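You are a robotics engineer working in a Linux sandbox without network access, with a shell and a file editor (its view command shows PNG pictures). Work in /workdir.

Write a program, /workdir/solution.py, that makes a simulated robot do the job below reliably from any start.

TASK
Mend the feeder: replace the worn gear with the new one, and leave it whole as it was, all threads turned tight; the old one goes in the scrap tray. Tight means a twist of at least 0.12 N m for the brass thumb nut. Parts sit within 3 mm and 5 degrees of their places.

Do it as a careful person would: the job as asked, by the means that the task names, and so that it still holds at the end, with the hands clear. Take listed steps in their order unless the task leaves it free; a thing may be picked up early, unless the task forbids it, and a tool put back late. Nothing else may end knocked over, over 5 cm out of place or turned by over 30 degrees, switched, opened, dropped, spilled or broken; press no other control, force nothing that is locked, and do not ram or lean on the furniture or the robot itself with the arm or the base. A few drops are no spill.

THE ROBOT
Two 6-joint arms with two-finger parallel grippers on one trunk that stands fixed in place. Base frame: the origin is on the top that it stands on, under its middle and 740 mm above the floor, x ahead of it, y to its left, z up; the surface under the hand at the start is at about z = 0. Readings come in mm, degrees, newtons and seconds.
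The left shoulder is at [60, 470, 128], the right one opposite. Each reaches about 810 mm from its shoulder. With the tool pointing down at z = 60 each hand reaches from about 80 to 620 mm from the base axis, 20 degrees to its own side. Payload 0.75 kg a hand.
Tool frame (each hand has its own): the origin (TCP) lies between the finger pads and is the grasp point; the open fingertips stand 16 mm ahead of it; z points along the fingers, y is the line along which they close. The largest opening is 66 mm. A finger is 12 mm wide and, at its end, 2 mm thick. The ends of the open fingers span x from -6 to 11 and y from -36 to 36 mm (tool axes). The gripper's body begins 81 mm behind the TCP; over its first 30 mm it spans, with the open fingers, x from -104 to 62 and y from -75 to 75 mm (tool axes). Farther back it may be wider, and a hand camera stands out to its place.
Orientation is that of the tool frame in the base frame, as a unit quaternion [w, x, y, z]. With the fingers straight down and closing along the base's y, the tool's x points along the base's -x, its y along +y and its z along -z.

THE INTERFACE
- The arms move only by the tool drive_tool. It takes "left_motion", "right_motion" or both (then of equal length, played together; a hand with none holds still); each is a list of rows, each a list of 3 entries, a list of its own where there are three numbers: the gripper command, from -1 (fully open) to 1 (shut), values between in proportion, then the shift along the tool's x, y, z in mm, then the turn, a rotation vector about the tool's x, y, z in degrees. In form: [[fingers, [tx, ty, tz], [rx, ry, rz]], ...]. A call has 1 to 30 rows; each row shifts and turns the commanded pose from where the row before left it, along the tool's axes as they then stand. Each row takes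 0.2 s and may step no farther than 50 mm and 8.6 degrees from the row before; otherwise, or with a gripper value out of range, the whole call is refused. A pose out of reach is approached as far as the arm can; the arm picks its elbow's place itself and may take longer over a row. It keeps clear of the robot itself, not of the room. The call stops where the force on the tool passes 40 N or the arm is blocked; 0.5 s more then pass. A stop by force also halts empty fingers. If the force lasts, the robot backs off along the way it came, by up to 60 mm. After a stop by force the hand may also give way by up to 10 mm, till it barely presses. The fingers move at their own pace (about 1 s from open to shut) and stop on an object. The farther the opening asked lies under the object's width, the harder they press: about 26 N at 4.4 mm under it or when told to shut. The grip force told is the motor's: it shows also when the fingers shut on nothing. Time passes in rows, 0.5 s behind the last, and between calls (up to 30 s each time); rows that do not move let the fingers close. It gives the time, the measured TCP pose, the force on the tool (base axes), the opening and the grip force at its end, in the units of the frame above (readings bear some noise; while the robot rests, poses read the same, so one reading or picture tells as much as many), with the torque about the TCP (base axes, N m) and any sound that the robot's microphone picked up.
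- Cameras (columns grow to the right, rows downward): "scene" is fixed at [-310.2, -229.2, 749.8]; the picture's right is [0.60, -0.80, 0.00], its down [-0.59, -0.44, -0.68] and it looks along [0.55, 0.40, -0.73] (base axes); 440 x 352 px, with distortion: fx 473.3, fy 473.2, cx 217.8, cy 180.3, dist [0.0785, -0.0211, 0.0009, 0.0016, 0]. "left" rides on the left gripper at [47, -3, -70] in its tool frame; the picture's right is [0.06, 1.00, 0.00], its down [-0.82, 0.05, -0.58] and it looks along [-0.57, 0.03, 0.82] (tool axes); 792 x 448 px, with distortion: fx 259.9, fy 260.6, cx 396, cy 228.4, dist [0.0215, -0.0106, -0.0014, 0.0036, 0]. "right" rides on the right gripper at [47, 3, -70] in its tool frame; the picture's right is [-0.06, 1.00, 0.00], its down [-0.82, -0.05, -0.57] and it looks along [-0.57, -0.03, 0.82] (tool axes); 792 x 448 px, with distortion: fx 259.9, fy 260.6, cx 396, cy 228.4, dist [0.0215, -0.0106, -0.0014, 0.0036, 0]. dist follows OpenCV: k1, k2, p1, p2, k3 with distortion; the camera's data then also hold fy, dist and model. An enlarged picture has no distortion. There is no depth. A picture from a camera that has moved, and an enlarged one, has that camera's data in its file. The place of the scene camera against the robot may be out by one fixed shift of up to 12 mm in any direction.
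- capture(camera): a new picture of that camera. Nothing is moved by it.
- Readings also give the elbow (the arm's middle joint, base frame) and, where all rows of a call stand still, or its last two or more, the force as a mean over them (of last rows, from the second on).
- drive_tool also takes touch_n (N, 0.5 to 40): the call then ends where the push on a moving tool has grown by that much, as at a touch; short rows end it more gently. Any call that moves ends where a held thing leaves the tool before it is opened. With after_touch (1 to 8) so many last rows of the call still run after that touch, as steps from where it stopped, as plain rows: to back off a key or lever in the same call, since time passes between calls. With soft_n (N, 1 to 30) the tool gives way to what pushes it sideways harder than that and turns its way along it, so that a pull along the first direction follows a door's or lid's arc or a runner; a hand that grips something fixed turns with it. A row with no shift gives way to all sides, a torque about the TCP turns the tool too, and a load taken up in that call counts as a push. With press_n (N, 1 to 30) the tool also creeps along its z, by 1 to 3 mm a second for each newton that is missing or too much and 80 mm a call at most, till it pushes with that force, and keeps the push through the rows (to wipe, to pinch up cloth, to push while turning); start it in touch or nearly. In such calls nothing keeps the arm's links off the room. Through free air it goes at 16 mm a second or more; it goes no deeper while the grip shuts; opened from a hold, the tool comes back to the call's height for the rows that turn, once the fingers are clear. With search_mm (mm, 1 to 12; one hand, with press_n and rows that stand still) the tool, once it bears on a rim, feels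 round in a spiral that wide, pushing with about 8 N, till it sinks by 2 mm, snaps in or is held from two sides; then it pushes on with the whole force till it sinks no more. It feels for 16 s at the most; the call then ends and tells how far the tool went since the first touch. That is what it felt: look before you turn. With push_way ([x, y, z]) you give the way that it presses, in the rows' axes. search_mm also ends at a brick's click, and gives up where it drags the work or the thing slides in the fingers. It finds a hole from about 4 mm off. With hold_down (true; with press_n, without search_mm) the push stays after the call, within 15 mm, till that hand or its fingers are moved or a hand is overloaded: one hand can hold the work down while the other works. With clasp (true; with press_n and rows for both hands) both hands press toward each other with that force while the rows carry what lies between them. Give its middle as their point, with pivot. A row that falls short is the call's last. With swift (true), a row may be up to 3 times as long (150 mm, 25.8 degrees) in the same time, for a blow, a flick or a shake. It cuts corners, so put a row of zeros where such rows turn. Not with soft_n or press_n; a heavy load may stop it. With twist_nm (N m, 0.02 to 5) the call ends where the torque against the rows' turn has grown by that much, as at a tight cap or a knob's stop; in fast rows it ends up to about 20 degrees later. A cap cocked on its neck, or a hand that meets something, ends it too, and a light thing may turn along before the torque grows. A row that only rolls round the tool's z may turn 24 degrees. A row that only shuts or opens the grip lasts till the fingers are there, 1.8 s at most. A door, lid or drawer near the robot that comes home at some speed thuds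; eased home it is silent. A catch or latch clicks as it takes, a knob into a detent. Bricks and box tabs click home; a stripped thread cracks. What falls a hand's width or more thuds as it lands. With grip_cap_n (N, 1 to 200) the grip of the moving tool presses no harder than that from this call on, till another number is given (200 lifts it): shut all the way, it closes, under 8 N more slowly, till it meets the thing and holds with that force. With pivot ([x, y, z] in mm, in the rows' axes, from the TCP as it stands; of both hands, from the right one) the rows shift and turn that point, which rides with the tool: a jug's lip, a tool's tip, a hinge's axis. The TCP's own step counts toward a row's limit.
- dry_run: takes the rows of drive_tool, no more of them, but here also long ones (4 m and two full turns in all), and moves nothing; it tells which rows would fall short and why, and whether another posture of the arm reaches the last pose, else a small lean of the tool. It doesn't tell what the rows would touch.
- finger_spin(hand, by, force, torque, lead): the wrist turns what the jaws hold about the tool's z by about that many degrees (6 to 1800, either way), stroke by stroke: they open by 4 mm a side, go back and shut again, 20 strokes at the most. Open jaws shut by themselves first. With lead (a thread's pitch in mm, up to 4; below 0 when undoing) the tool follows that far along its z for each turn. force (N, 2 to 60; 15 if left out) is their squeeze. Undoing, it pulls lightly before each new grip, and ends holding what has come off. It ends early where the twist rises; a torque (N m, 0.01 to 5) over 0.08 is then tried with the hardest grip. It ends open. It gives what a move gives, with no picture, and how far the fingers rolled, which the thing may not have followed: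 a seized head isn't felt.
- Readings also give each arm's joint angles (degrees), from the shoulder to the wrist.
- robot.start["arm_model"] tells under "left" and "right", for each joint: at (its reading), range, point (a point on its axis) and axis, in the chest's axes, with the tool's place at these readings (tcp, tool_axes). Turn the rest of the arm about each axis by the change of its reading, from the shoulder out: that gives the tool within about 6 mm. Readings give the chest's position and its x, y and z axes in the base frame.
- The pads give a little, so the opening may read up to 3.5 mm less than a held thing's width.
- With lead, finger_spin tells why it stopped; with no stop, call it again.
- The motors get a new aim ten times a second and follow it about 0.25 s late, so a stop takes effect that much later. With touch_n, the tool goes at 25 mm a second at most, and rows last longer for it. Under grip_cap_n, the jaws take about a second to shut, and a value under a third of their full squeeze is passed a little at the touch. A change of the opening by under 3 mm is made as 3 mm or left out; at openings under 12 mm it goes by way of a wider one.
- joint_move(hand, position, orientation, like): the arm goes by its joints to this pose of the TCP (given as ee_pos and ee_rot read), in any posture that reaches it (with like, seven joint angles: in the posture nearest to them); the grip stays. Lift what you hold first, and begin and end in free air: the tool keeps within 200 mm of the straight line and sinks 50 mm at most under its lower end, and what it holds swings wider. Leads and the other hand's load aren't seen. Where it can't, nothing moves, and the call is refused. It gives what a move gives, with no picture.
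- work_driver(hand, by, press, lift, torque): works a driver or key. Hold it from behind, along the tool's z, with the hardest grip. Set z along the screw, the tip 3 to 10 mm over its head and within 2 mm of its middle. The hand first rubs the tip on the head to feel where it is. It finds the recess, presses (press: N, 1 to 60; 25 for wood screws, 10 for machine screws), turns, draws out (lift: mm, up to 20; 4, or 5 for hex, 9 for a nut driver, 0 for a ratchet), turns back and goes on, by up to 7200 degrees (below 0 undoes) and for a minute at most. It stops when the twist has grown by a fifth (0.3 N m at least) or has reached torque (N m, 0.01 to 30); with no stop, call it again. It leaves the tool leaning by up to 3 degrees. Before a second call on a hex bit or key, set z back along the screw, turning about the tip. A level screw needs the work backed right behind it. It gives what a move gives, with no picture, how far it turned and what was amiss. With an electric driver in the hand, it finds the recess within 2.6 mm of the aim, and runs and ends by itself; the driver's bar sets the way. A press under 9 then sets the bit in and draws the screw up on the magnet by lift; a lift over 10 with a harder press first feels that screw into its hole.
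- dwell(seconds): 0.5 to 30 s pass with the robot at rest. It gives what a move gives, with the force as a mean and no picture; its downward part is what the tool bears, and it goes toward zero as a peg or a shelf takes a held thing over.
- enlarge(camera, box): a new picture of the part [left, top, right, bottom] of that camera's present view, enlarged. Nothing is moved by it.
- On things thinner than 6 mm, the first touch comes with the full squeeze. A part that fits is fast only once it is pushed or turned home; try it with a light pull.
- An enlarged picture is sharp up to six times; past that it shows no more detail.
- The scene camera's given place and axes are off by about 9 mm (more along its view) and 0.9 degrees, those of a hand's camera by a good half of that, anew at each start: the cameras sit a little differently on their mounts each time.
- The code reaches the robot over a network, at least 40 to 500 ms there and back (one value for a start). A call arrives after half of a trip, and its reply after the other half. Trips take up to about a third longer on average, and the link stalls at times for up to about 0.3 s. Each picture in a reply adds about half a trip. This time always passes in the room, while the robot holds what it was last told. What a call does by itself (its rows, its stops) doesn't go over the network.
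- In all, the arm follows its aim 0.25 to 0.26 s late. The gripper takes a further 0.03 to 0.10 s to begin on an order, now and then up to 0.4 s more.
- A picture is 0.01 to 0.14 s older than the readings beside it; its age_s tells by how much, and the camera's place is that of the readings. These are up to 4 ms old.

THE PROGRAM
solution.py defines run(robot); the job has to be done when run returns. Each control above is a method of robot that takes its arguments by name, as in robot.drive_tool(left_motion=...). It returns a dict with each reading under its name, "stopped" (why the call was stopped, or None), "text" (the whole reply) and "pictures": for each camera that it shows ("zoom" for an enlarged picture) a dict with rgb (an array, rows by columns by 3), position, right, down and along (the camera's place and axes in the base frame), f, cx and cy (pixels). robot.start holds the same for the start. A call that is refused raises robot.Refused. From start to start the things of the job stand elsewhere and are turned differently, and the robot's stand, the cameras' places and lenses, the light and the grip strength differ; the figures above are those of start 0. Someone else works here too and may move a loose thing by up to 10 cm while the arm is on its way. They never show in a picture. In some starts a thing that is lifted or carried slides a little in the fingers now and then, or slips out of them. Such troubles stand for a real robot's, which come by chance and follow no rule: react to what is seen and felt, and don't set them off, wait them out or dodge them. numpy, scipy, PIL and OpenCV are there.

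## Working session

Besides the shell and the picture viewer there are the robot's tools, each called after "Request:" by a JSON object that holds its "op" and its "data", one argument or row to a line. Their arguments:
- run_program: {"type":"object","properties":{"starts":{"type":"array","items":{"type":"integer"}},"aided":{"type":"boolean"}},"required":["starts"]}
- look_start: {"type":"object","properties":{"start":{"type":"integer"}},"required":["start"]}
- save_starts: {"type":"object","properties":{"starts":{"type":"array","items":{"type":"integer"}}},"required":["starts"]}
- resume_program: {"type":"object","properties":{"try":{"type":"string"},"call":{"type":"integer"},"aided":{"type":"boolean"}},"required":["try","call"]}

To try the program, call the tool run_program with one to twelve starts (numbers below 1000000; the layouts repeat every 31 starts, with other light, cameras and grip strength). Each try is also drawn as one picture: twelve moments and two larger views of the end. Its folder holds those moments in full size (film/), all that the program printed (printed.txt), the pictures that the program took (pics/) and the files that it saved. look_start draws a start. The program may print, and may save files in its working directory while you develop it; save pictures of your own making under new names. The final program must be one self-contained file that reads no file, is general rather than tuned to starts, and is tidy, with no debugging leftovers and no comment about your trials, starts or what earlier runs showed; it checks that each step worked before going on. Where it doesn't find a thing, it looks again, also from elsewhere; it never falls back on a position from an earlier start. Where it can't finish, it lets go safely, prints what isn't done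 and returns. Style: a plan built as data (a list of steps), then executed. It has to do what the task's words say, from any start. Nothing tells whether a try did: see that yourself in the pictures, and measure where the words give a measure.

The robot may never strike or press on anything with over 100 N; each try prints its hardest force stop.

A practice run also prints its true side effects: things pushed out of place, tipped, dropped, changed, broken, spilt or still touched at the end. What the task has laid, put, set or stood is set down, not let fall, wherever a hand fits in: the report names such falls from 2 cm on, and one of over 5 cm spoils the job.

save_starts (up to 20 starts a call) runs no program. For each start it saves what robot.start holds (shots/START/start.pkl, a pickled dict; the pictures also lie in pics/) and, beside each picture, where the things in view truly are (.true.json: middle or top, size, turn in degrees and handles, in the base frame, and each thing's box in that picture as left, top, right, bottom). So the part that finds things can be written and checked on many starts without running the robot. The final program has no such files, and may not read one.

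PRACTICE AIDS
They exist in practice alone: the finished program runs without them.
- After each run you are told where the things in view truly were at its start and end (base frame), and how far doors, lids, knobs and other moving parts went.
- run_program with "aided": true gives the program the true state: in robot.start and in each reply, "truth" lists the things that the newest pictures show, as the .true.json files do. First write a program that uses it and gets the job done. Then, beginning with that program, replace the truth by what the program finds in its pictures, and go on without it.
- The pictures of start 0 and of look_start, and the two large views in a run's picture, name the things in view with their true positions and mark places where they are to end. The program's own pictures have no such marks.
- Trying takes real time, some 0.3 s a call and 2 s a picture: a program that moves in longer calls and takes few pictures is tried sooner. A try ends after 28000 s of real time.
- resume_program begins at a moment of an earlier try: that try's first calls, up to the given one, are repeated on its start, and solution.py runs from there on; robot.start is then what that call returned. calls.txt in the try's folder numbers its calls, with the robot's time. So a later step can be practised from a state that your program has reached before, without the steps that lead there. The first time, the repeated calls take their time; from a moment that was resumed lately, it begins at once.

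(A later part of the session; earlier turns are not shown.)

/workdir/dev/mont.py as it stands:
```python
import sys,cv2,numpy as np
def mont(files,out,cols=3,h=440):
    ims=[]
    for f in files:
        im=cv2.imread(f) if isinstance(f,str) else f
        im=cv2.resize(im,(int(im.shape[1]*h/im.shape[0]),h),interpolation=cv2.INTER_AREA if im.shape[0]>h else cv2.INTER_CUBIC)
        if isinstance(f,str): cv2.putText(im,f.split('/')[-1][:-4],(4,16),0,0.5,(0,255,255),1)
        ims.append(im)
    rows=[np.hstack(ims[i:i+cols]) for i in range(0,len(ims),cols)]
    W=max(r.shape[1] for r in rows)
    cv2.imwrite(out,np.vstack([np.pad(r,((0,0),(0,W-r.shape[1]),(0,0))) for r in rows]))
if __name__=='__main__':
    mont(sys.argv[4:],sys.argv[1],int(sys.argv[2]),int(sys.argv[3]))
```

Request:
{"op": "run_program", "data": {
  "starts": [97,98,99,100,101,102,103,104,105,106,107,108],
  "aided": false
}}

```text
start 97: the program ran to its end; ended at 1060 s after 638 calls; force stops 0; side effects: none; picture: runs/047_start97/film.png
truly, at the start (base frame, mm): filament feeder middle [181.0, 58.0, 46.0], turned -91.0 degrees; new gear middle [153.0, 305.0, 7.0], turned 96.0 degrees; idler lever middle [171.0, 43.0, 68.0], turned -91.0 degrees; feeder cover middle [181.0, 58.0, 89.0], turned -91.0 degrees; brass thumb nut middle [181.0, 93.0, 93.0], turned -91.0 degrees; brass thumb nut middle [180.0, 23.0, 93.0], turned -91.0 degrees; worn gear middle [181.0, 58.0, 65.0], turned -91.0 degrees; scrap tray top [120.0, -111.0, 4.0], turned -72.0 degrees; feeder leaflet middle [370.0, 30.0, 133.0], turned -88.0 degrees; scrap tray middle [120.0, -111.0, 11.0], turned -72.0 degrees; spares board middle [53.0, 221.0, 8.0], turned -98.0 degrees
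truly, at the end (base frame, mm): filament feeder middle [180.0, 64.0, 46.0], turned -91.0 degrees; new gear middle [180.0, 64.0, 65.0], turned 156.0 degrees; idler lever middle [170.0, 50.0, 68.0], turned -90.0 degrees; feeder cover middle [180.0, 64.0, 89.0], turned -91.0 degrees; brass thumb nut middle [180.0, 99.0, 93.0], turned -23.0 degrees; brass thumb nut middle [179.0, 29.0, 93.0], turned -31.0 degrees; worn gear middle [117.0, -112.0, 11.0], turned -11.0 degrees; scrap tray top [120.0, -110.0, 4.0], turned -72.0 degrees; spares board middle [53.0, 221.0, 8.0], turned -98.0 degrees; scrap tray middle [120.0, -110.0, 11.0], turned -72.0 degrees
Trouble: the first nut is not to be seen.
The feeder is mended.

start 98: the program ran to its end; ended at 952 s after 705 calls; force stops 0; side effects: none; picture: runs/047_start98/film.png
truly, at the start (base frame, mm): filament feeder middle [158.0, 22.0, 46.0], turned -63.0 degrees; new gear middle [71.0, 311.0, 16.0], turned 65.0 degrees; idler lever middle [157.0, 4.0, 68.0], turned -63.0 degrees; feeder cover middle [158.0, 22.0, 89.0], turned -63.0 degrees; brass thumb nut middle [142.0, 53.0, 93.0], turned -63.0 degrees; brass thumb nut middle [174.0, -9.0, 93.0], turned -63.0 degrees; worn gear middle [158.0, 22.0, 65.0], turned -63.0 degrees; scrap tray top [129.0, -185.0, 4.0], turned -77.0 degrees; feeder leaflet middle [375.0, 157.0, 133.0], turned -100.0 degrees; scrap tray middle [129.0, -185.0, 11.0], turned -77.0 degrees; spares board middle [119.0, 231.0, 8.0], turned -103.0 degrees
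truly, at the end (base frame, mm): filament feeder middle [157.0, 16.0, 46.0], turned -74.0 degrees; new gear middle [157.0, 16.0, 65.0], turned -7.0 degrees; idler lever middle [152.0, 0.0, 68.0], turned -74.0 degrees; feeder cover middle [157.0, 17.0, 89.0], turned -74.0 degrees; brass thumb nut middle [147.0, 50.0, 93.0], turned 27.0 degrees; brass thumb nut middle [167.0, -18.0, 93.0], turned 26.0 degrees; worn gear middle [131.0, -187.0, 11.0], turned -17.0 degrees; scrap tray top [129.0, -185.0, 4.0], turned -77.0 degrees; spares board middle [119.0, 231.0, 8.0], turned -103.0 degrees; scrap tray middle [129.0, -185.0, 11.0], turned -77.0 degrees; feeder leaflet middle [375.0, 157.0, 133.0], turned -100.0 degrees
The feeder is mended.

start 99: the program ran to its end; ended at 945 s after 678 calls; force stops 0; side effects: none; picture: runs/047_start99/film.png
truly, at the start (base frame, mm): filament feeder middle [190.0, 70.0, 46.0], turned -162.0 degrees; new gear middle [157.0, 228.0, 16.0], turned -54.0 degrees; idler lever middle [173.0, 74.0, 68.0], turned -162.0 degrees; feeder cover middle [190.0, 70.0, 89.0], turned -162.0 degrees; brass thumb nut middle [224.0, 81.0, 93.0], turned -162.0 degrees; brass thumb nut middle [157.0, 59.0, 93.0], turned -162.0 degrees; worn gear middle [190.0, 70.0, 65.0], turned -162.0 degrees; scrap tray top [125.0, -131.0, 4.0], turned -70.0 degrees; feeder leaflet middle [395.0, 31.0, 133.0], turned -89.0 degrees; spares board middle [141.0, 267.0, 8.0], turned -112.0 degrees; scrap tray middle [125.0, -131.0, 11.0], turned -70.0 degrees
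truly, at the end (base frame, mm): filament feeder middle [183.0, 67.0, 46.0], turned -153.0 degrees; new gear middle [183.0, 67.0, 65.0], turned -59.0 degrees; idler lever middle [166.0, 68.0, 68.0], turned -153.0 degrees; feeder cover middle [183.0, 67.0, 89.0], turned -153.0 degrees; brass thumb nut middle [214.0, 83.0, 93.0], turned -63.0 degrees; brass thumb nut middle [152.0, 51.0, 93.0], turned 156.0 degrees; worn gear middle [125.0, -135.0, 11.0], turned -10.0 degrees; scrap tray top [125.0, -131.0, 4.0], turned -70.0 degrees; spares board middle [141.0, 267.0, 8.0], turned -112.0 degrees; scrap tray middle [125.0, -131.0, 11.0], turned -70.0 degrees
The feeder is mended.

start 100: the program ran to its end; ended at 1214 s after 772 calls; force stops 0; side effects: none; picture: runs/047_start100/film.png
truly, at the start (base frame, mm): filament feeder middle [144.0, -11.0, 46.0], turned 106.0 degrees; new gear middle [132.0, -181.0, 16.0], turned 99.0 degrees; idler lever middle [149.0, 5.0, 68.0], turned 106.0 degrees; feeder cover middle [144.0, -11.0, 89.0], turned 106.0 degrees; brass thumb nut middle [154.0, -45.0, 93.0], turned 106.0 degrees; brass thumb nut middle [135.0, 22.0, 93.0], turned 106.0 degrees; scrap tray top [43.0, 197.0, 4.0], turned 65.0 degrees; spares board middle [95.0, -223.0, 8.0], turned 110.0 degrees; scrap tray middle [43.0, 197.0, 11.0], turned 65.0 degrees
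truly, at the end (base frame, mm): filament feeder middle [144.0, -11.0, 46.0], turned 102.0 degrees; idler lever middle [149.0, 5.0, 68.0], turned 101.0 degrees; feeder cover middle [144.0, -11.0, 89.0], turned 102.0 degrees; brass thumb nut middle [151.0, -45.0, 93.0], turned 60.0 degrees; brass thumb nut middle [136.0, 23.0, 93.0], turned -155.0 degrees; worn gear middle [43.0, 204.0, 11.0], turned 6.0 degrees; scrap tray top [43.0, 198.0, 4.0], turned 65.0 degrees; spares board middle [95.0, -223.0, 8.0], turned 110.0 degrees; scrap tray middle [43.0, 198.0, 11.0], turned 65.0 degrees
The feeder is mended.

start 101: the program ran to its end; ended at 898 s after 675 calls; force stops 0; side effects: none; picture: runs/047_start101/film.png
truly, at the start (base frame, mm): filament feeder middle [169.0, -20.0, 46.0], turned 135.0 degrees; new gear middle [74.0, -184.0, 16.0], turned -79.0 degrees; idler lever middle [165.0, -4.0, 68.0], turned 135.0 degrees; feeder cover middle [169.0, -20.0, 89.0], turned 135.0 degrees; brass thumb nut middle [194.0, -45.0, 93.0], turned 135.0 degrees; brass thumb nut middle [144.0, 4.0, 93.0], turned 135.0 degrees; scrap tray top [22.0, 164.0, 4.0], turned 115.0 degrees; scrap tray middle [22.0, 164.0, 11.0], turned 115.0 degrees; spares board middle [38.0, -225.0, 8.0], turned 66.0 degrees
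truly, at the end (base frame, mm): filament feeder middle [169.0, -24.0, 46.0], turned 124.0 degrees; new gear middle [169.0, -24.0, 65.0], turned -136.0 degrees; idler lever middle [168.0, -7.0, 68.0], turned 124.0 degrees; feeder cover middle [169.0, -25.0, 89.0], turned 125.0 degrees; brass thumb nut middle [189.0, -53.0, 93.0], turned 167.0 degrees; brass thumb nut middle [149.0, 5.0, 93.0], turned 13.0 degrees; worn gear middle [22.0, 166.0, 11.0], turned 175.0 degrees; scrap tray top [22.0, 164.0, 4.0], turned 115.0 degrees; spares board middle [38.0, -225.0, 8.0], turned 66.0 degrees; scrap tray middle [22.0, 164.0, 11.0], turned 115.0 degrees
The feeder is mended.

start 102: the program ran to its end; ended at 1038 s after 723 calls; force stops 0; side effects: none; picture: runs/047_start102/film.png
truly, at the start (base frame, mm): filament feeder middle [140.0, 45.0, 46.0], turned 52.0 degrees; new gear middle [50.0, -155.0, 16.0], turned 154.0 degrees; idler lever middle [156.0, 51.0, 68.0], turned 52.0 degrees; feeder cover middle [140.0, 45.0, 89.0], turned 52.0 degrees; brass thumb nut middle [118.0, 18.0, 93.0], turned 52.0 degrees; brass thumb nut middle [161.0, 72.0, 93.0], turned 52.0 degrees; worn gear middle [140.0, 45.0, 65.0], turned 52.0 degrees; scrap tray top [73.0, 203.0, 4.0], turned 93.0 degrees; scrap tray middle [73.0, 203.0, 11.0], turned 93.0 degrees
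truly, at the end (base frame, mm): filament feeder middle [122.0, 47.0, 46.0], turned 66.0 degrees; new gear middle [122.0, 48.0, 65.0], turned -142.0 degrees; idler lever middle [136.0, 58.0, 68.0], turned 66.0 degrees; feeder cover middle [122.0, 48.0, 89.0], turned 66.0 degrees; brass thumb nut middle [108.0, 15.0, 93.0], turned 111.0 degrees; brass thumb nut middle [136.0, 80.0, 93.0], turned -126.0 degrees; worn gear middle [73.0, 209.0, 11.0], turned 9.0 degrees; scrap tray top [73.0, 202.0, 4.0], turned 93.0 degrees; scrap tray middle [73.0, 202.0, 11.0], turned 93.0 degrees; spares board middle [118.0, -166.0, 8.0], turned 106.0 degrees
The feeder is mended.

start 103: the program ran to its end; ended at 1063 s after 657 calls; force stops 0; side effects: none; picture: runs/047_start103/film.png
truly, at the start (base frame, mm): filament feeder middle [217.0, 39.0, 46.0], turned -107.0 degrees; new gear middle [153.0, 242.0, 16.0], turned 98.0 degrees; idler lever middle [204.0, 27.0, 68.0], turned -107.0 degrees; feeder cover middle [217.0, 39.0, 89.0], turned -107.0 degrees; brass thumb nut middle [227.0, 72.0, 93.0], turned -107.0 degrees; brass thumb nut middle [206.0, 5.0, 93.0], turned -107.0 degrees; worn gear middle [217.0, 39.0, 65.0], turned -107.0 degrees; scrap tray top [123.0, -131.0, 4.0], turned -83.0 degrees; feeder leaflet middle [422.0, 171.0, 133.0], turned -82.0 degrees; scrap tray middle [123.0, -131.0, 11.0], turned -83.0 degrees; spares board middle [92.0, 232.0, 8.0], turned -78.0 degrees
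truly, at the end (base frame, mm): filament feeder middle [201.0, 46.0, 46.0], turned -116.0 degrees; new gear middle [201.0, 45.0, 65.0], turned 130.0 degrees; idler lever middle [187.0, 36.0, 68.0], turned -116.0 degrees; feeder cover middle [201.0, 46.0, 89.0], turned -116.0 degrees; brass thumb nut middle [216.0, 77.0, 93.0], turned 27.0 degrees; brass thumb nut middle [186.0, 14.0, 93.0], turned -11.0 degrees; worn gear middle [121.0, -130.0, 11.0], turned 157.0 degrees; scrap tray top [123.0, -130.0, 4.0], turned -83.0 degrees; spares board middle [92.0, 232.0, 8.0], turned -78.0 degrees; feeder leaflet middle [422.0, 171.0, 133.0], turned -82.0 degrees; scrap tray middle [123.0, -130.0, 11.0], turned -83.0 degrees
The feeder is mended.

start 104: the program ran to its end; ended at 1203 s after 764 calls; force stops 0; side effects: none; picture: runs/047_start104/film.png
truly, at the start (base frame, mm): filament feeder middle [161.0, 48.0, 46.0], turned -22.0 degrees; new gear middle [172.0, 332.0, 16.0], turned 104.0 degrees; idler lever middle [172.0, 34.0, 68.0], turned -22.0 degrees; feeder cover middle [161.0, 48.0, 89.0], turned -22.0 degrees; brass thumb nut middle [129.0, 61.0, 93.0], turned -22.0 degrees; brass thumb nut middle [194.0, 34.0, 93.0], turned -22.0 degrees; worn gear middle [161.0, 48.0, 65.0], turned -22.0 degrees; scrap tray top [133.0, -155.0, 4.0], turned -94.0 degrees; feeder leaflet middle [409.0, 133.0, 133.0], turned -74.0 degrees; scrap tray middle [133.0, -155.0, 11.0], turned -94.0 degrees; spares board middle [135.0, 265.0, 8.0], turned -72.0 degrees
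truly, at the end (base frame, mm): filament feeder middle [168.0, 56.0, 46.0], turned -19.0 degrees; new gear middle [168.0, 56.0, 65.0], turned 55.0 degrees; idler lever middle [180.0, 43.0, 68.0], turned -19.0 degrees; feeder cover middle [169.0, 56.0, 89.0], turned -19.0 degrees; brass thumb nut middle [135.0, 67.0, 93.0], turned 15.0 degrees; brass thumb nut middle [201.0, 44.0, 93.0], turned 42.0 degrees; worn gear middle [131.0, -161.0, 11.0], turned -7.0 degrees; scrap tray top [133.0, -155.0, 4.0], turned -94.0 degrees; spares board middle [135.0, 265.0, 8.0], turned -72.0 degrees; scrap tray middle [133.0, -155.0, 11.0], turned -94.0 degrees; feeder leaflet middle [409.0, 133.0, 133.0], turned -74.0 degrees
Trouble: the second nut slipped out of the fingers.
The feeder is mended.

start 105: the program ran to its end; ended at 948 s after 686 calls; force stops 0; side effects: none; picture: runs/047_start105/film.png
truly, at the start (base frame, mm): filament feeder middle [209.0, 31.0, 46.0], turned -63.0 degrees; new gear middle [138.0, 230.0, 16.0], turned 102.0 degrees; idler lever middle [208.0, 14.0, 68.0], turned -63.0 degrees; feeder cover middle [209.0, 31.0, 89.0], turned -63.0 degrees; brass thumb nut middle [193.0, 62.0, 93.0], turned -63.0 degrees; brass thumb nut middle [225.0, 0.0, 93.0], turned -63.0 degrees; worn gear middle [209.0, 31.0, 65.0], turned -63.0 degrees; scrap tray top [167.0, -121.0, 4.0], turned -71.0 degrees; feeder leaflet middle [396.0, 133.0, 133.0], turned -89.0 degrees; scrap tray middle [167.0, -121.0, 11.0], turned -71.0 degrees; spares board middle [154.0, 252.0, 8.0], turned -126.0 degrees
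truly, at the end (base frame, mm): filament feeder middle [206.0, 36.0, 46.0], turned -67.0 degrees; new gear middle [206.0, 36.0, 65.0], turned 2.0 degrees; idler lever middle [204.0, 19.0, 68.0], turned -67.0 degrees; feeder cover middle [206.0, 36.0, 89.0], turned -67.0 degrees; brass thumb nut middle [192.0, 68.0, 93.0], turned -8.0 degrees; brass thumb nut middle [220.0, 4.0, 93.0], turned 36.0 degrees; worn gear middle [165.0, -121.0, 11.0], turned -11.0 degrees; scrap tray top [167.0, -121.0, 4.0], turned -71.0 degrees; spares board middle [154.0, 252.0, 8.0], turned -126.0 degrees; feeder leaflet middle [396.0, 133.0, 133.0], turned -89.0 degrees; scrap tray middle [167.0, -121.0, 11.0], turned -71.0 degrees
The feeder is mended.

start 106: the program ran to its end; ended at 1237 s after 625 calls; force stops 0; side effects: none; picture: runs/047_start106/film.png
truly, at the start (base frame, mm): filament feeder middle [130.0, -53.0, 46.0], turned -13.0 degrees; new gear middle [195.0, 209.0, 16.0], turned 23.0 degrees; idler lever middle [143.0, -66.0, 68.0], turned -13.0 degrees; feeder cover middle [130.0, -53.0, 89.0], turned -13.0 degrees; brass thumb nut middle [96.0, -46.0, 93.0], turned -13.0 degrees; brass thumb nut middle [164.0, -61.0, 93.0], turned -13.0 degrees; scrap tray top [157.0, -241.0, 4.0], turned -105.0 degrees; scrap tray middle [157.0, -241.0, 11.0], turned -105.0 degrees; feeder leaflet middle [393.0, -27.0, 133.0], turned -86.0 degrees
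truly, at the end (base frame, mm): filament feeder middle [130.0, -55.0, 46.0], turned -13.0 degrees; new gear middle [195.0, 209.0, 16.0], turned 23.0 degrees; idler lever middle [150.0, -63.0, 94.0], turned 14.0 degrees; feeder cover middle [229.0, -128.0, 9.0], turned 89.0 degrees; brass thumb nut middle [123.0, 65.0, 7.0], turned -64.0 degrees; brass thumb nut middle [202.0, 39.0, 7.0], turned 148.0 degrees; worn gear middle [129.0, -55.0, 65.0], turned -12.0 degrees; scrap tray top [157.0, -241.0, 4.0], turned -105.0 degrees; scrap tray middle [157.0, -241.0, 11.0], turned -105.0 degrees; spares board middle [122.0, 227.0, 8.0], turned -61.0 degrees
Trouble: the lever slipped out of the fingers.
Trouble: the lever cannot be found.
Trouble: the lever cannot be found.
Trouble: the lever cannot be found.
Trouble: the lever cannot be found.
Trouble: the lever cannot be found.
Not done: set_aside lever; scrap worn gear; fit new gear; fit lever; fit cover; start_nut first nut; screw_down first nut; start_nut second nut; screw_down second nut; straighten cover; withdraw

start 107: the program ran to its end; ended at 1029 s after 691 calls; force stops 0; side effects: none; picture: runs/047_start107/film.png
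truly, at the start (base frame, mm): filament feeder middle [229.0, 40.0, 46.0], turned -75.0 degrees; new gear middle [92.0, 264.0, 16.0], turned -122.0 degrees; idler lever middle [224.0, 23.0, 68.0], turned -75.0 degrees; feeder cover middle [229.0, 40.0, 89.0], turned -75.0 degrees; brass thumb nut middle [220.0, 74.0, 93.0], turned -75.0 degrees; brass thumb nut middle [238.0, 6.0, 93.0], turned -75.0 degrees; worn gear middle [229.0, 40.0, 65.0], turned -75.0 degrees; scrap tray top [143.0, -154.0, 4.0], turned -51.0 degrees; feeder leaflet middle [412.0, 64.0, 133.0], turned -92.0 degrees; spares board middle [166.0, 222.0, 8.0], turned -69.0 degrees; scrap tray middle [143.0, -154.0, 11.0], turned -51.0 degrees
truly, at the end (base frame, mm): filament feeder middle [228.0, 41.0, 46.0], turned -78.0 degrees; new gear middle [229.0, 41.0, 65.0], turned -21.0 degrees; idler lever middle [223.0, 24.0, 68.0], turned -77.0 degrees; feeder cover middle [229.0, 41.0, 89.0], turned -78.0 degrees; brass thumb nut middle [221.0, 75.0, 93.0], turned 54.0 degrees; brass thumb nut middle [236.0, 7.0, 93.0], turned -37.0 degrees; worn gear middle [142.0, -155.0, 11.0], turned -19.0 degrees; scrap tray top [143.0, -154.0, 4.0], turned -51.0 degrees; spares board middle [166.0, 222.0, 8.0], turned -69.0 degrees; scrap tray middle [143.0, -154.0, 11.0], turned -51.0 degrees
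The feeder is mended.

start 108: the program ran to its end; ended at 1374 s after 922 calls; force stops 1, the hardest at 40 N; side effects: none; picture: runs/047_start108/film.png
truly, at the start (base frame, mm): filament feeder middle [123.0, 21.0, 46.0], turned 65.0 degrees; new gear middle [98.0, -160.0, 16.0], turned -1.0 degrees; idler lever middle [137.0, 31.0, 68.0], turned 65.0 degrees; feeder cover middle [123.0, 21.0, 89.0], turned 65.0 degrees; brass thumb nut middle [108.0, -11.0, 93.0], turned 65.0 degrees; brass thumb nut middle [137.0, 53.0, 93.0], turned 65.0 degrees; worn gear middle [123.0, 21.0, 65.0], turned 65.0 degrees; scrap tray top [18.0, 196.0, 4.0], turned 100.0 degrees; spares board middle [37.0, -184.0, 8.0], turned 65.0 degrees; scrap tray middle [18.0, 196.0, 11.0], turned 100.0 degrees
truly, at the end (base frame, mm): filament feeder middle [114.0, 19.0, 46.0], turned 75.0 degrees; new gear middle [114.0, 19.0, 65.0], turned -114.0 degrees; idler lever middle [127.0, 31.0, 68.0], turned 75.0 degrees; feeder cover middle [115.0, 19.0, 89.0], turned 75.0 degrees; brass thumb nut middle [105.0, -14.0, 93.0], turned 135.0 degrees; brass thumb nut middle [123.0, 53.0, 93.0], turned -95.0 degrees; worn gear middle [17.0, 194.0, 11.0], turned -26.0 degrees; scrap tray top [18.0, 196.0, 4.0], turned 100.0 degrees; scrap tray middle [18.0, 196.0, 11.0], turned 100.0 degrees; spares board middle [37.0, -184.0, 8.0], turned 65.0 degrees
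The feeder is mended.
```

View /workdir/runs/047_start106/film.png

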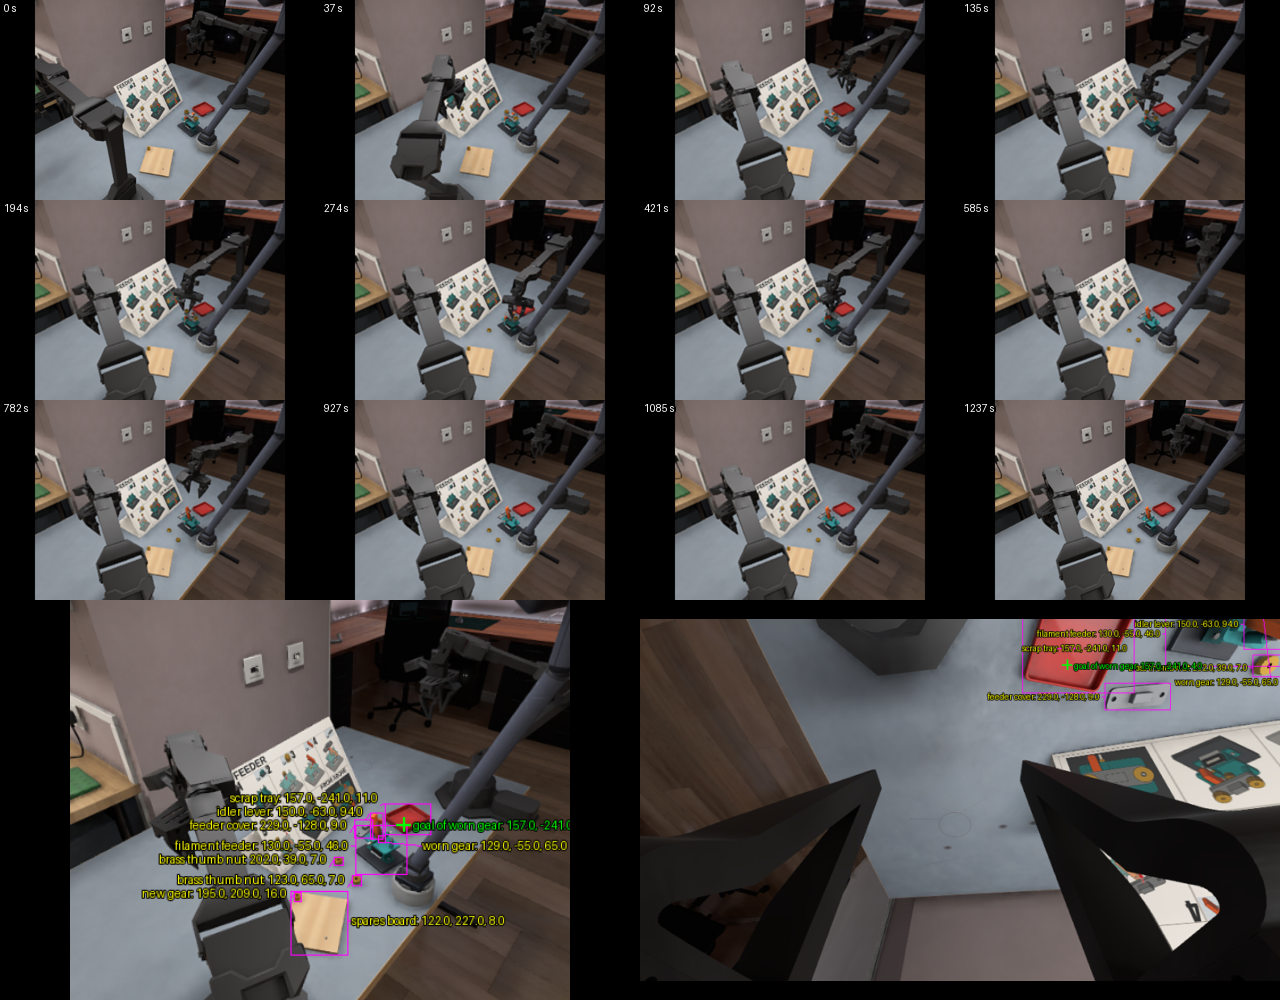

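```bash
cd /workdir; ls runs/047_start106; ls runs/047_start106/pics | wc -l; ls runs/047_start106/pics | head -150 | tr '\n' ' '; sed -n 1,5p runs/047_start106/calls.txt; cat dev/show.py
```

```text
calls.txt
film
film.png
pics
printed.txt
solution.py
384
000_left.json 000_left.png 000_right.json 000_right.png 000_scene.json 000_scene.png 007_zoom.json 007_zoom.png 017_zoom.json 017_zoom.png 027_zoom.json 027_zoom.png 030_zoom.json 030_zoom.png 032_zoom.json 032_zoom.png 036_zoom.json 036_zoom.png 039_zoom.json 039_zoom.png 041_zoom.json 041_zoom.png 044_zoom.json 044_zoom.png 048_zoom.json 048_zoom.png 052_zoom.json 052_zoom.png 055_zoom.json 055_zoom.png 059_zoom.json 059_zoom.png 062_zoom.json 062_zoom.png 067_zoom.json 067_zoom.png 073_zoom.json 073_zoom.png 075_zoom.json 075_zoom.png 085_zoom.json 085_zoom.png 095_zoom.json 095_zoom.png 102_zoom.json 102_zoom.png 109_zoom.json 109_zoom.png 116_zoom.json 116_zoom.png 126_zoom.json 126_zoom.png 140_zoom.json 140_zoom.png 141_zoom.json 141_zoom.png 145_zoom.json 145_zoom.png 147_zoom.json 147_zoom.png 149_zoom.json 149_zoom.png 159_zoom.json 159_zoom.png 163_zoom.json 163_zoom.png 166_zoom.json 166_zoom.png 168_zoom.json 168_zoom.png 178_zoom.json 178_zoom.png 183_zoom.json 183_zoom.png 190_zoom.json 190_zoom.png 195_zoom.json 195_zoom.png 204_zoom.json 204_zoom.png 214_zoom.json 214_zoom.png 222_zoom.json 222_zoom.png 227_zoom.json 227_zoom.png 233_zoom.json 233_zoom.png 241_zoom.json 241_zoom.png 249_zoom.json 249_zoom.png 254_zoom.json 254_zoom.png 260_zoom.json 260_zoom.png 266_zoom.json 266_zoom.png 271_zoom.json 271_zoom.png 277_zoom.json 277_zoom.png 283_zoom.json 283_zoom.png 288_zoom.json 288_zoom.png 294_zoom.json 294_zoom.png 301_zoom.json 301_zoom.png 307_zoom.json 307_zoom.png 308_zoom.json 308_zoom.png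 312_zoom.json 312_zoom.png 314_zoom.json 314_zoom.png 315_zoom.json 315_zoom.png 325_zoom.json 325_zoom.png 328_zoom.json 328_zoom.png 331_zoom.json 331_zoom.png 341_zoom.json 341_zoom.png 343_zoom.json 343_zoom.png 344_zoom.json 344_zoom.png 353_zoom.json 353_zoom.png 356_zoom.json 356_zoom.png 360_zoom.json 360_zoom.png 367_zoom.json 367_zoom.png 373_zoom.json 373_zoom.png 375_zoom.json 375_zoom.png 378_zoom.json 378_zoom.png 382_zoom.json 382_zoom.png 384_zoom.json 384_zoom.png 1 1.4 s drive_tool
2 3.4 s drive_tool
3 4.1 s drive_tool
4 5.9 s drive_tool
5 8.7 s drive_tool
from lib import *
# usage: show.py run idx... [-h height] [-c cols] [-p] (plain) [-f] (full)
args=sys.argv[2:];h=380;cols=3;plain='-p' in args;full='-f' in args;args=[a for a in args if a not in('-p','-f')]
if '-h' in args:i=args.index('-h');h=int(args[i+1]);del args[i:i+2]
if '-c' in args:i=args.index('-c');cols=int(args[i+1]);del args[i:i+2]
L=load(sys.argv[1]);TH={t.name:t for t in make_things()};ims=[]
for i in args:
    e=L[int(i)];v=V(e)
    if e['T'] is None or plain:im=(255*(v.rgb/255.)**0.75).astype(np.uint8)[:,:,::-1].copy()
    else:
        hide=[(finger_shape(round(e['w'])),inv(e['cam']))]+[(TH[n].shape,T) for n,T in e['things'].items() if n not in(e['tag'],'scrap tray')]
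        im=draw(v,[(TH[e['tag']].shape,e['T'])],hide=hide,crop=not full)
    im=cv2.resize(im,(im.shape[1]*h//im.shape[0],h),interpolation=cv2.INTER_AREA);cv2.putText(im,'#%s %s t%.0f'%(i,e['tag'],e['t']),(4,16),0,.55,(0,255,255),1);ims.append(im)
mont(ims,'/workdir/tmp/m.png',cols,h)
```

```bash
cd /workdir && cat > dev/pics.py <<'EOF'
import sys,glob,cv2,numpy as np
args=sys.argv[2:];h=300;cols=4
if '-h' in args:i=args.index('-h');h=int(args[i+1]);del args[i:i+2]
if '-c' in args:i=args.index('-c');cols=int(args[i+1]);del args[i:i+2]
fs=sorted(glob.glob(f'/workdir/runs/{sys.argv[1]}/pics/*_zoom.png'),key=lambda f:int(f.split('/')[-1].split('_')[0]))
sel=[]
for a in args:
    lo,hi=(a.split('-')*2)[:2]
    sel+=[f for f in fs if int(lo)<=int(f.split('/')[-1].split('_')[0])<=int(hi)]
ims=[]
for f in sel:
    im=cv2.imread(f);im=(255*(im/255.)**0.8).astype(np.uint8);w=h*16//9
    im=cv2.resize(im,(w,h),interpolation=cv2.INTER_AREA);cv2.putText(im,f.split('/')[-1][:4],(4,16),0,.55,(0,255,255),1);ims.append(im)
while len(ims)%cols:ims.append(ims[0]*0)
cv2.imwrite('/workdir/tmp/m.png',np.vstack([np.hstack(ims[i:i+cols]) for i in range(0,len(ims),cols)]))
EOF
python3 dev/pics.py 047_start106 367-430 -h 220 -c 4; sed -n 365,430p runs/047_start106/calls.txt | tr '\n' ';'
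```

```text
365 533.1 s drive_tool;366 533.2 s enlarge;367 543.3 s drive_tool;368 547.2 s drive_tool;369 547.3 s enlarge;370 553.8 s drive_tool;371 557.4 s drive_tool;372 557.5 s enlarge;373 570.8 s drive_tool;374 573.6 s drive_tool;375 573.7 s enlarge;376 576.1 s drive_tool;377 576.2 s enlarge;378 578.8 s drive_tool;379 578.9 s enlarge;380 582.0 s drive_tool;381 584.8 s drive_tool;382 584.8 s enlarge;383 587.2 s drive_tool;384 587.3 s enlarge;385 589.9 s drive_tool;386 590.0 s enlarge;387 597.9 s drive_tool;388 597.9 s enlarge;389 605.6 s drive_tool;390 605.7 s enlarge;391 617.6 s drive_tool;392 618.4 s drive_tool;393 622.0 s drive_tool;394 624.8 s drive_tool;395 624.8 s enlarge;396 627.2 s drive_tool;397 627.3 s enlarge;398 629.9 s drive_tool;399 630.0 s enlarge;400 633.2 s drive_tool;401 636.0 s drive_tool;402 636.1 s enlarge;403 638.5 s drive_tool;404 638.5 s enlarge;405 641.2 s drive_tool;406 641.2 s enlarge;407 651.0 s drive_tool;408 651.1 s enlarge;409 657.3 s drive_tool;410 657.3 s enlarge;411 661.3 s drive_tool;412 661.3 s enlarge;413 665.8 s drive_tool;414 665.9 s enlarge;415 678.4 s drive_tool;416 681.2 s drive_tool;417 681.2 s enlarge;418 683.7 s drive_tool;419 683.7 s enlarge;420 686.3 s drive_tool;421 686.4 s enlarge;422 689.8 s drive_tool;423 692.6 s drive_tool;424 692.7 s enlarge;425 695.1 s drive_tool;426 695.2 s enlarge;427 697.8 s drive_tool;428 697.9 s enlarge;429 707.0 s drive_tool;430 711.0 s drive_tool;
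```

View /workdir/tmp/m.png

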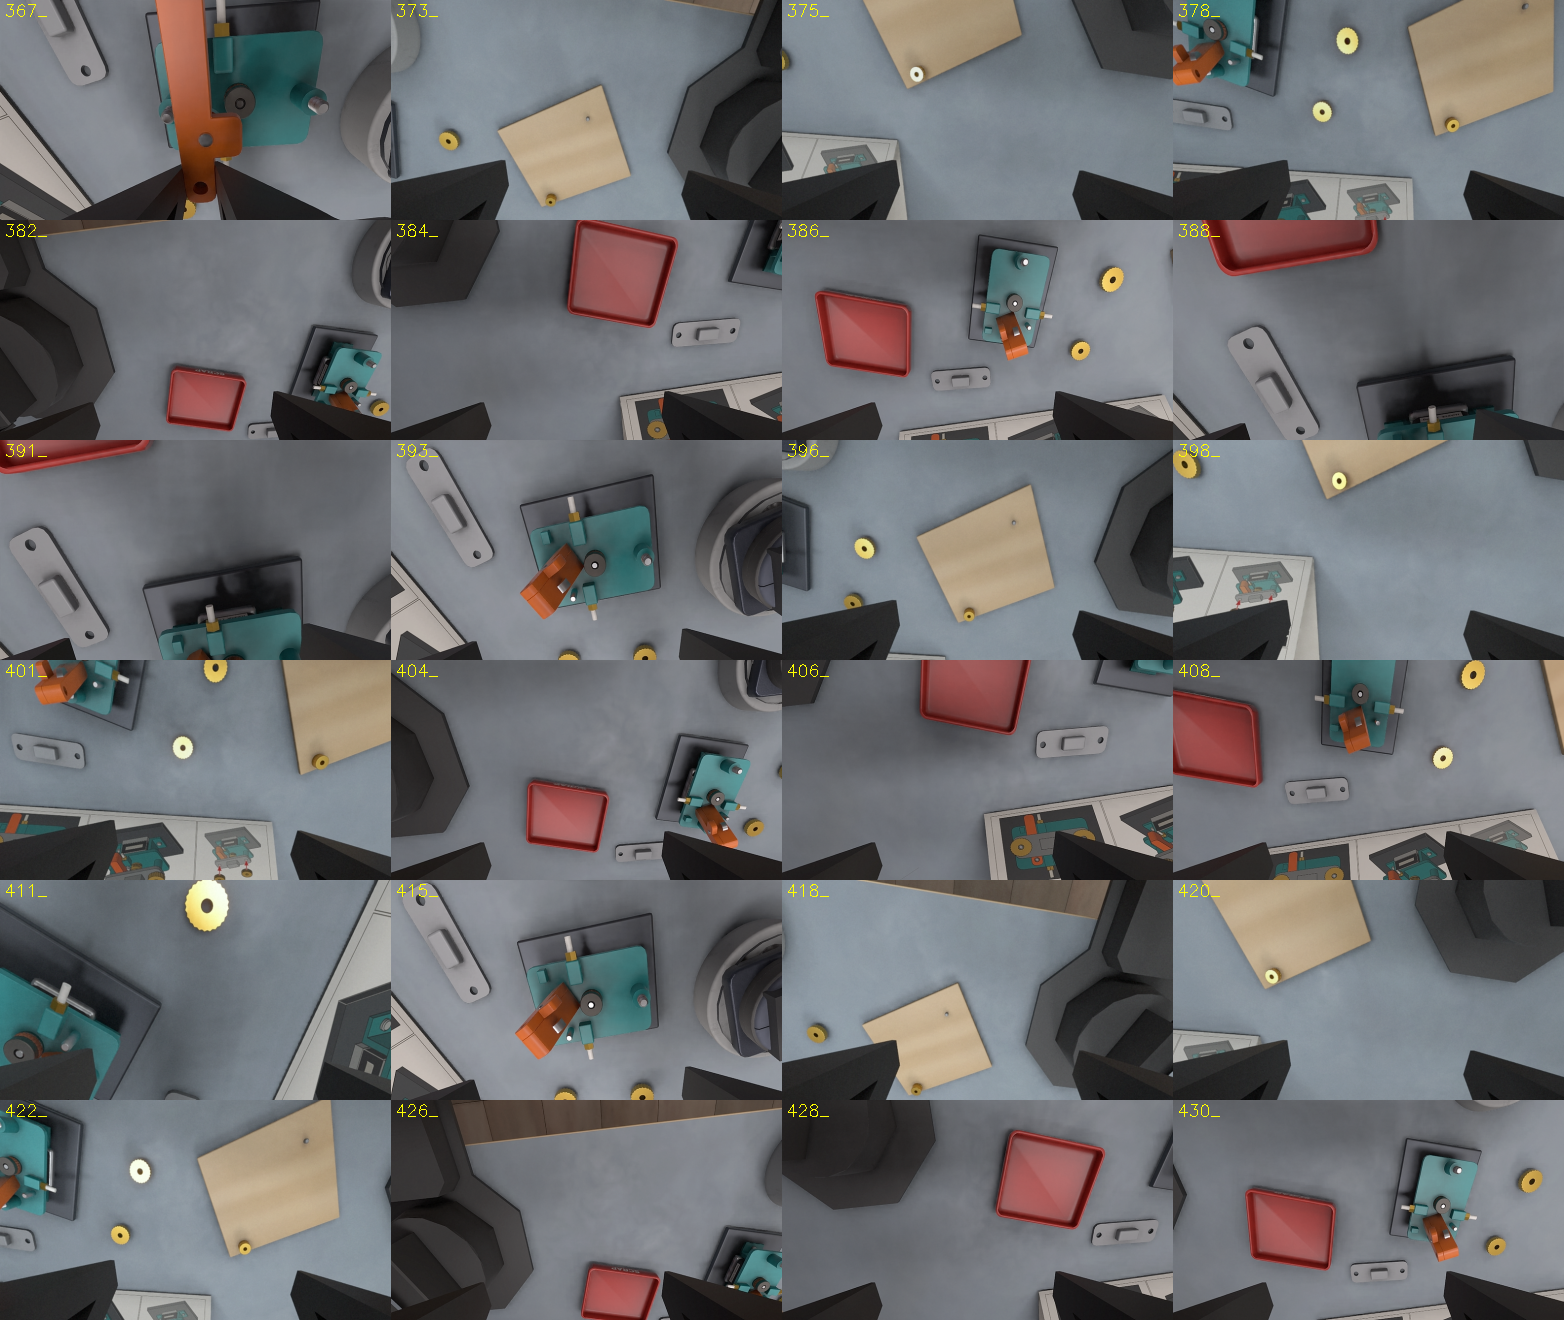

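```bash
cd /workdir && cat dev/xh.py; echo ------; cat dev/x5.py; echo ------; cat dev/xd.py; echo -----; cat dev/lib.py; ls dev
```

```text
import pickle,time,traceback,os,glob
np.set_printoptions(precision=2,suppress=True,linewidth=200)
LOG=[];TRACE=[];STATE={};CLOCK=[0]
OUT=open('debug.txt','w')
def DEBUG(*a):
    print('%.0f'%CLOCK[0],*[('%.2f'%x if isinstance(x,(float,np.floating)) else x) for x in a],file=OUT,flush=True)
def KEEP(shot,thing,seen):
    a=shot.arm
    LOG.append(dict(tag=thing.name if thing else 'overview',t=CLOCK[0],h=a.side,rgb=cv2.imencode('.jpg',shot.view.rgb,[1,96])[1],f=shot.view.f,c=shot.view.centre,cam=a.camera,pose=a.pose,w=a.opening,T=seen,
        things={t.name:inv(a.eye)@t.pose for t in JOB.placed()},held=a.held.name if a.held else None))
    return '#%d'%(len(LOG)-1)
def TRUTH(arm):
    if not AIDED:return ''
    r=arm.robot.capture(camera=arm.side)
    return [(t['name'][-8:],t['centre'],t['yaw'],t['tilt']) for t in r.get('truth',[]) if 'centre' in t and t['centre'][2]>40 and 'leaf' not in t['name']]
class Spy:
    def __init__(s,r):s.r=r;s.start=r.start;s.n=0;s.last=None;s.Refused=r.Refused
    def __getattr__(s,k):
        def f(**kw):
            r=getattr(s.r,k)(**kw);s.n+=1
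            if 'clock' in r:
                CLOCK[0]=r['clock'];s.last=r
                for h in('left','right'):
                    if h+'_motion' in kw:
                        a=JOB.arms[h=='right'];m=kw[h+'_motion']
                        TRACE.append('%d t%.1f %s n%d g%.2f %s p%s q%s F%s T%s w%.1f/%.0f %s'%(s.n,r['clock'],h[0],len(m),m[0][0],np.sum([x[1]+x[2] for x in m],0).round(1).tolist(),r[h+'_ee_pos'],np.array(r[h+'_joint angles'])[JOINTS].tolist(),r[h+'_force'],r[h+'_wrist_torque'],r[h+'_grip_width'],r[h+'_grip_force'],r['stopped'] or ''))
                extra=[l for l in r['text'].split('\n') if not l.startswith(('left_','right_','chest','clock','left joints','right joints')) and l.strip()]
                if extra and k!='capture':DEBUG('    TEXT',' | '.join(extra)[:300])
            return r
        return f
def snapshot(job):
    who=lambda o:None if o is None else o.side if isinstance(o,Arm) else o.name
    return dict(arms=[{k:(who(v) if k=='held' else v) for k,v in vars(a).items() if k not in('robot','lens','limits','stops')} for a in job.arms],
        things={n:(who(t.on),t.local) for n,t in job.things.items()},found=job.feeder.found_at,bare=job.chart.bare.copy(),above=job.chart.low.copy())
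def restore(job,st):
    who=lambda n:None if n is None else job.things.get(n) or job.arms[n=='right']
    for a,d in zip(job.arms,st['arms']):d.pop('limits',0);vars(a).update(d);a.held=who(a.held)
    for n,(on,l) in st['things'].items():job.things[n].on=who(on);job.things[n].local=l
    job.chart.bare=st['bare'];job.chart.low=st.get('above',st['bare']).copy();job.feeder.found_at=st.get('found',job.feeder.local)
def begin(robot):
    global JOB,AIDED
    AIDED='truth' in robot.start;spy=Spy(robot);first=0;CLOCK[0]=robot.start['clock']
    if robot.start['clock']>1:
        best=None
        for f in glob.glob('/workdir/runs/*/state.pkl'):
            S=pickle.load(open(f,'rb'))
            for i,st in S['steps'].items():
                d=abs(st['clock']-robot.start['clock'])+np.abs(np.array(st['q'])-np.r_[robot.start['left_joint angles'],robot.start['right_joint angles']]).max()
                if best is None or d<best[0]:best=(d,S,i,f)
        d,S,first,f=best;print('resume',f,first,d);spy.start=S['start'];JOB=Job(spy);restore(JOB,S['steps'][first]['job'])
        for a in JOB.arms:a.read(robot.start)
    else:JOB=Job(spy)
    STATE.update(start={k:v for k,v in spy.start.items() if k!='truth'},steps={})
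    return spy,JOB,first
def mark(spy,job,i):
    r=spy.dwell(seconds=0.5)
    STATE['steps'][i]=dict(clock=r['clock'],q=np.r_[r['left_joint angles'],r['right_joint angles']],job=pickle.loads(pickle.dumps(snapshot(job))))
    DEBUG('== step',i,PLAN[i][0].__name__,PLAN[i][1:],'call',spy.n)
def finish():
    open('trace.txt','w').write('\n'.join(TRACE))
    pickle.dump(LOG,open('log.pkl','wb'));pickle.dump(STATE,open('state.pkl','wb'))
------
_print=print
def print(*a,**k):
    if 'file' not in k:DEBUG('!!',*a);_print('%.0f'%CLOCK[0],*a)
    else:_print(*a,**k)
def run(robot):
  spy,job,first=begin(robot)
  try:
    for i,step in list(enumerate(PLAN))[first:]:
        mark(spy,job,i)
        if job.carry_out(*step):
            job.give_up();print('Not done from',i,step[0].__name__,step[1:]);return
    print('mended')
  except Exception:
    print(traceback.format_exc()[-700:])
  finally:finish()
------
# dev only: let things fall on purpose to practise the recovery
DROP=dict(p=0.4,rng=None,rows=None,done=set())
_note=Job.note_held
def note_held(self,arm,thing,goal,grip,release=None):
    _note(self,arm,thing,goal,grip,release)
    if DROP['rng'] is None:DROP['rng']=np.random.default_rng(int(abs(arm.zero).sum()*1000+CLOCK[0]*10))
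    DROP['z']=arm.pose[2,3];key=(thing.name,max(STATE['steps'])>8)
    DROP['rows']=None
    if key not in DROP['done'] and DROP['rng'].random()<DROP['p']:
        DROP['rows']=int(DROP['rng'].integers(0,16))
    DROP['key']=key
Job.note_held=note_held
_drive=Arm.drive
def drive(self,aims,**o):
    if self.held and DROP['rows'] is not None:
        for k,aim in enumerate(aims):
            if self.forward(aim-self.aim+self.joints+self.bias)[0][2,3]>DROP['z']+14:DROP['rows']-=1
            if DROP['rows']<0:
                DROP['rows']=None;DROP['done'].add(DROP['key'])
                _drive(self,aims[:k+1],**o)
                DEBUG('!! DROP',self.held.name,'at',self.held.pose[:3,3])
                self.asked=self.opening+5;_drive(self,[self.aim]);self.asked=0
                return _drive(self,[self.aim])
    return _drive(self,aims,**o)
Arm.drive=drive
-----
import glob,pickle,sys,json,time
sys.path.insert(0,'/workdir/dev')
for f in sorted(glob.glob('/workdir/src/[a-z]_*.py')): exec(compile(open(f).read(),f,'exec'))
from mont import mont
np.set_printoptions(precision=2,suppress=True,linewidth=200)
def draw(v,things,scale=2,gamma=0.7,hide=(),crop=True):
    im=(255*(v.rgb/255.)**gamma).astype(np.uint8)[:,:,::-1]
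    im=cv2.resize(im,None,fx=scale,fy=scale,interpolation=cv2.INTER_CUBIC);allp=[]
    for i,(s,T) in enumerate(things):
        p,n,st,w,k=v.outline(s,T,[t for j,t in enumerate(things) if j!=i]+list(hide))
        if len(p)==0:continue
        px=v.project(apply(T,p));o,c=v.find_edges(px,n,st,2.5);allp.append(px)
        for q,oo,cc in zip(px,o,c):
            col=(0,255,0) if cc>.3 and abs(oo)<1.5 else (255,0,255)
            cv2.circle(im,tuple(np.round(((q+.5)*scale-.5)*4).astype(int)),4,col,-1,cv2.LINE_AA,2)
    if crop and allp:
        a=np.vstack(allp);lo=np.maximum(0,(a.min(0)-25)*scale).astype(int);hi=((a.max(0)+25)*scale).astype(int)
        im=im[lo[1]:hi[1],lo[0]:hi[0]]
    return im
def ortho(v,T,z,ext=(-60,60,-50,50),s=8):
    xs=np.arange(ext[0],ext[1],1/s);ys=np.arange(ext[3],ext[2],-1/s)
    X,Y=np.meshgrid(xs,ys);px=v.project(apply(T,np.stack([X,Y,X*0+z],-1))).astype(np.float32)
    im=cv2.remap(v.rgb,px[...,0],px[...,1],cv2.INTER_CUBIC)
    im=(255*(im/255.)**0.7).astype(np.uint8)[:,:,::-1].copy()
    for x in range(int(np.ceil(ext[0]/5))*5,ext[1],5):
        for y in range(int(np.ceil(ext[2]/5))*5,ext[3],5):
            cv2.circle(im,(int((x-ext[0])*s),int((ext[3]-y)*s)),1 if (x%10 or y%10) else 2,(255,0,255),-1)
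        if x%10==0:cv2.putText(im,str(x),(int((x-ext[0])*s)-8,12),0,.4,(0,255,255),1)
    for y in range(int(np.ceil(ext[2]/10))*10,ext[3],10):cv2.putText(im,str(y),(0,int((ext[3]-y)*s)+4),0,.4,(0,255,255),1)
    return im
class V(View):
    def __init__(s,e):
        s.rgb=cv2.imdecode(e['rgb'],1);s.coarse={};s.f=e['f'];s.centre=e['c'];s.size=np.array(s.rgb.shape[1::-1]);s.smooth=cv2.GaussianBlur(s.rgb.astype(np.float32),(0,0),0.9)
def load(run):return pickle.load(open(glob.glob(f'/workdir/runs/{run}*/log.pkl')[0],'rb'))
def sheet(ims,cols,h,out='/workdir/tmp/m.png'):
    fs=[]
    for i,im in enumerate(ims):cv2.imwrite(f'/workdir/tmp/d{i}.png',im);fs.append(f'/workdir/tmp/d{i}.png')
    mont(fs,out,cols,h)
__pycache__
an1.py
an10.py
an11.py
an12.py
an13.py
an14.py
an15.py
an16.py
an17.py
an18.py
an19.py
an2.py
an20.py
an21.py
an22.py
an23.py
an24.py
an25.py
an26.py
an27.py
an3.py
an4.py
an5.py
an6.py
an7.py
an8.py
an9.py
ba.py
build.py
drift.py
ed.py
final.py
lib.py
lint.py
mont.py
pics.py
room.py
sheet.py
show.py
sight.py
sight2.py
summ.py
t1.py
t10.py
t11.py
t12.py
t13.py
t14.py
t15.py
t16.py
t17.py
t18.py
t19.py
t2.py
t3.py
t4.py
t5.py
t6.py
t7.py
t8.py
t9.py
teeth.py
x1.py
x10.py
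x2.py
x3.py
x4.py
x5.py
x6.py
x7.py
x8.py
x9.py
xd.py
xh.py
xl.py
```

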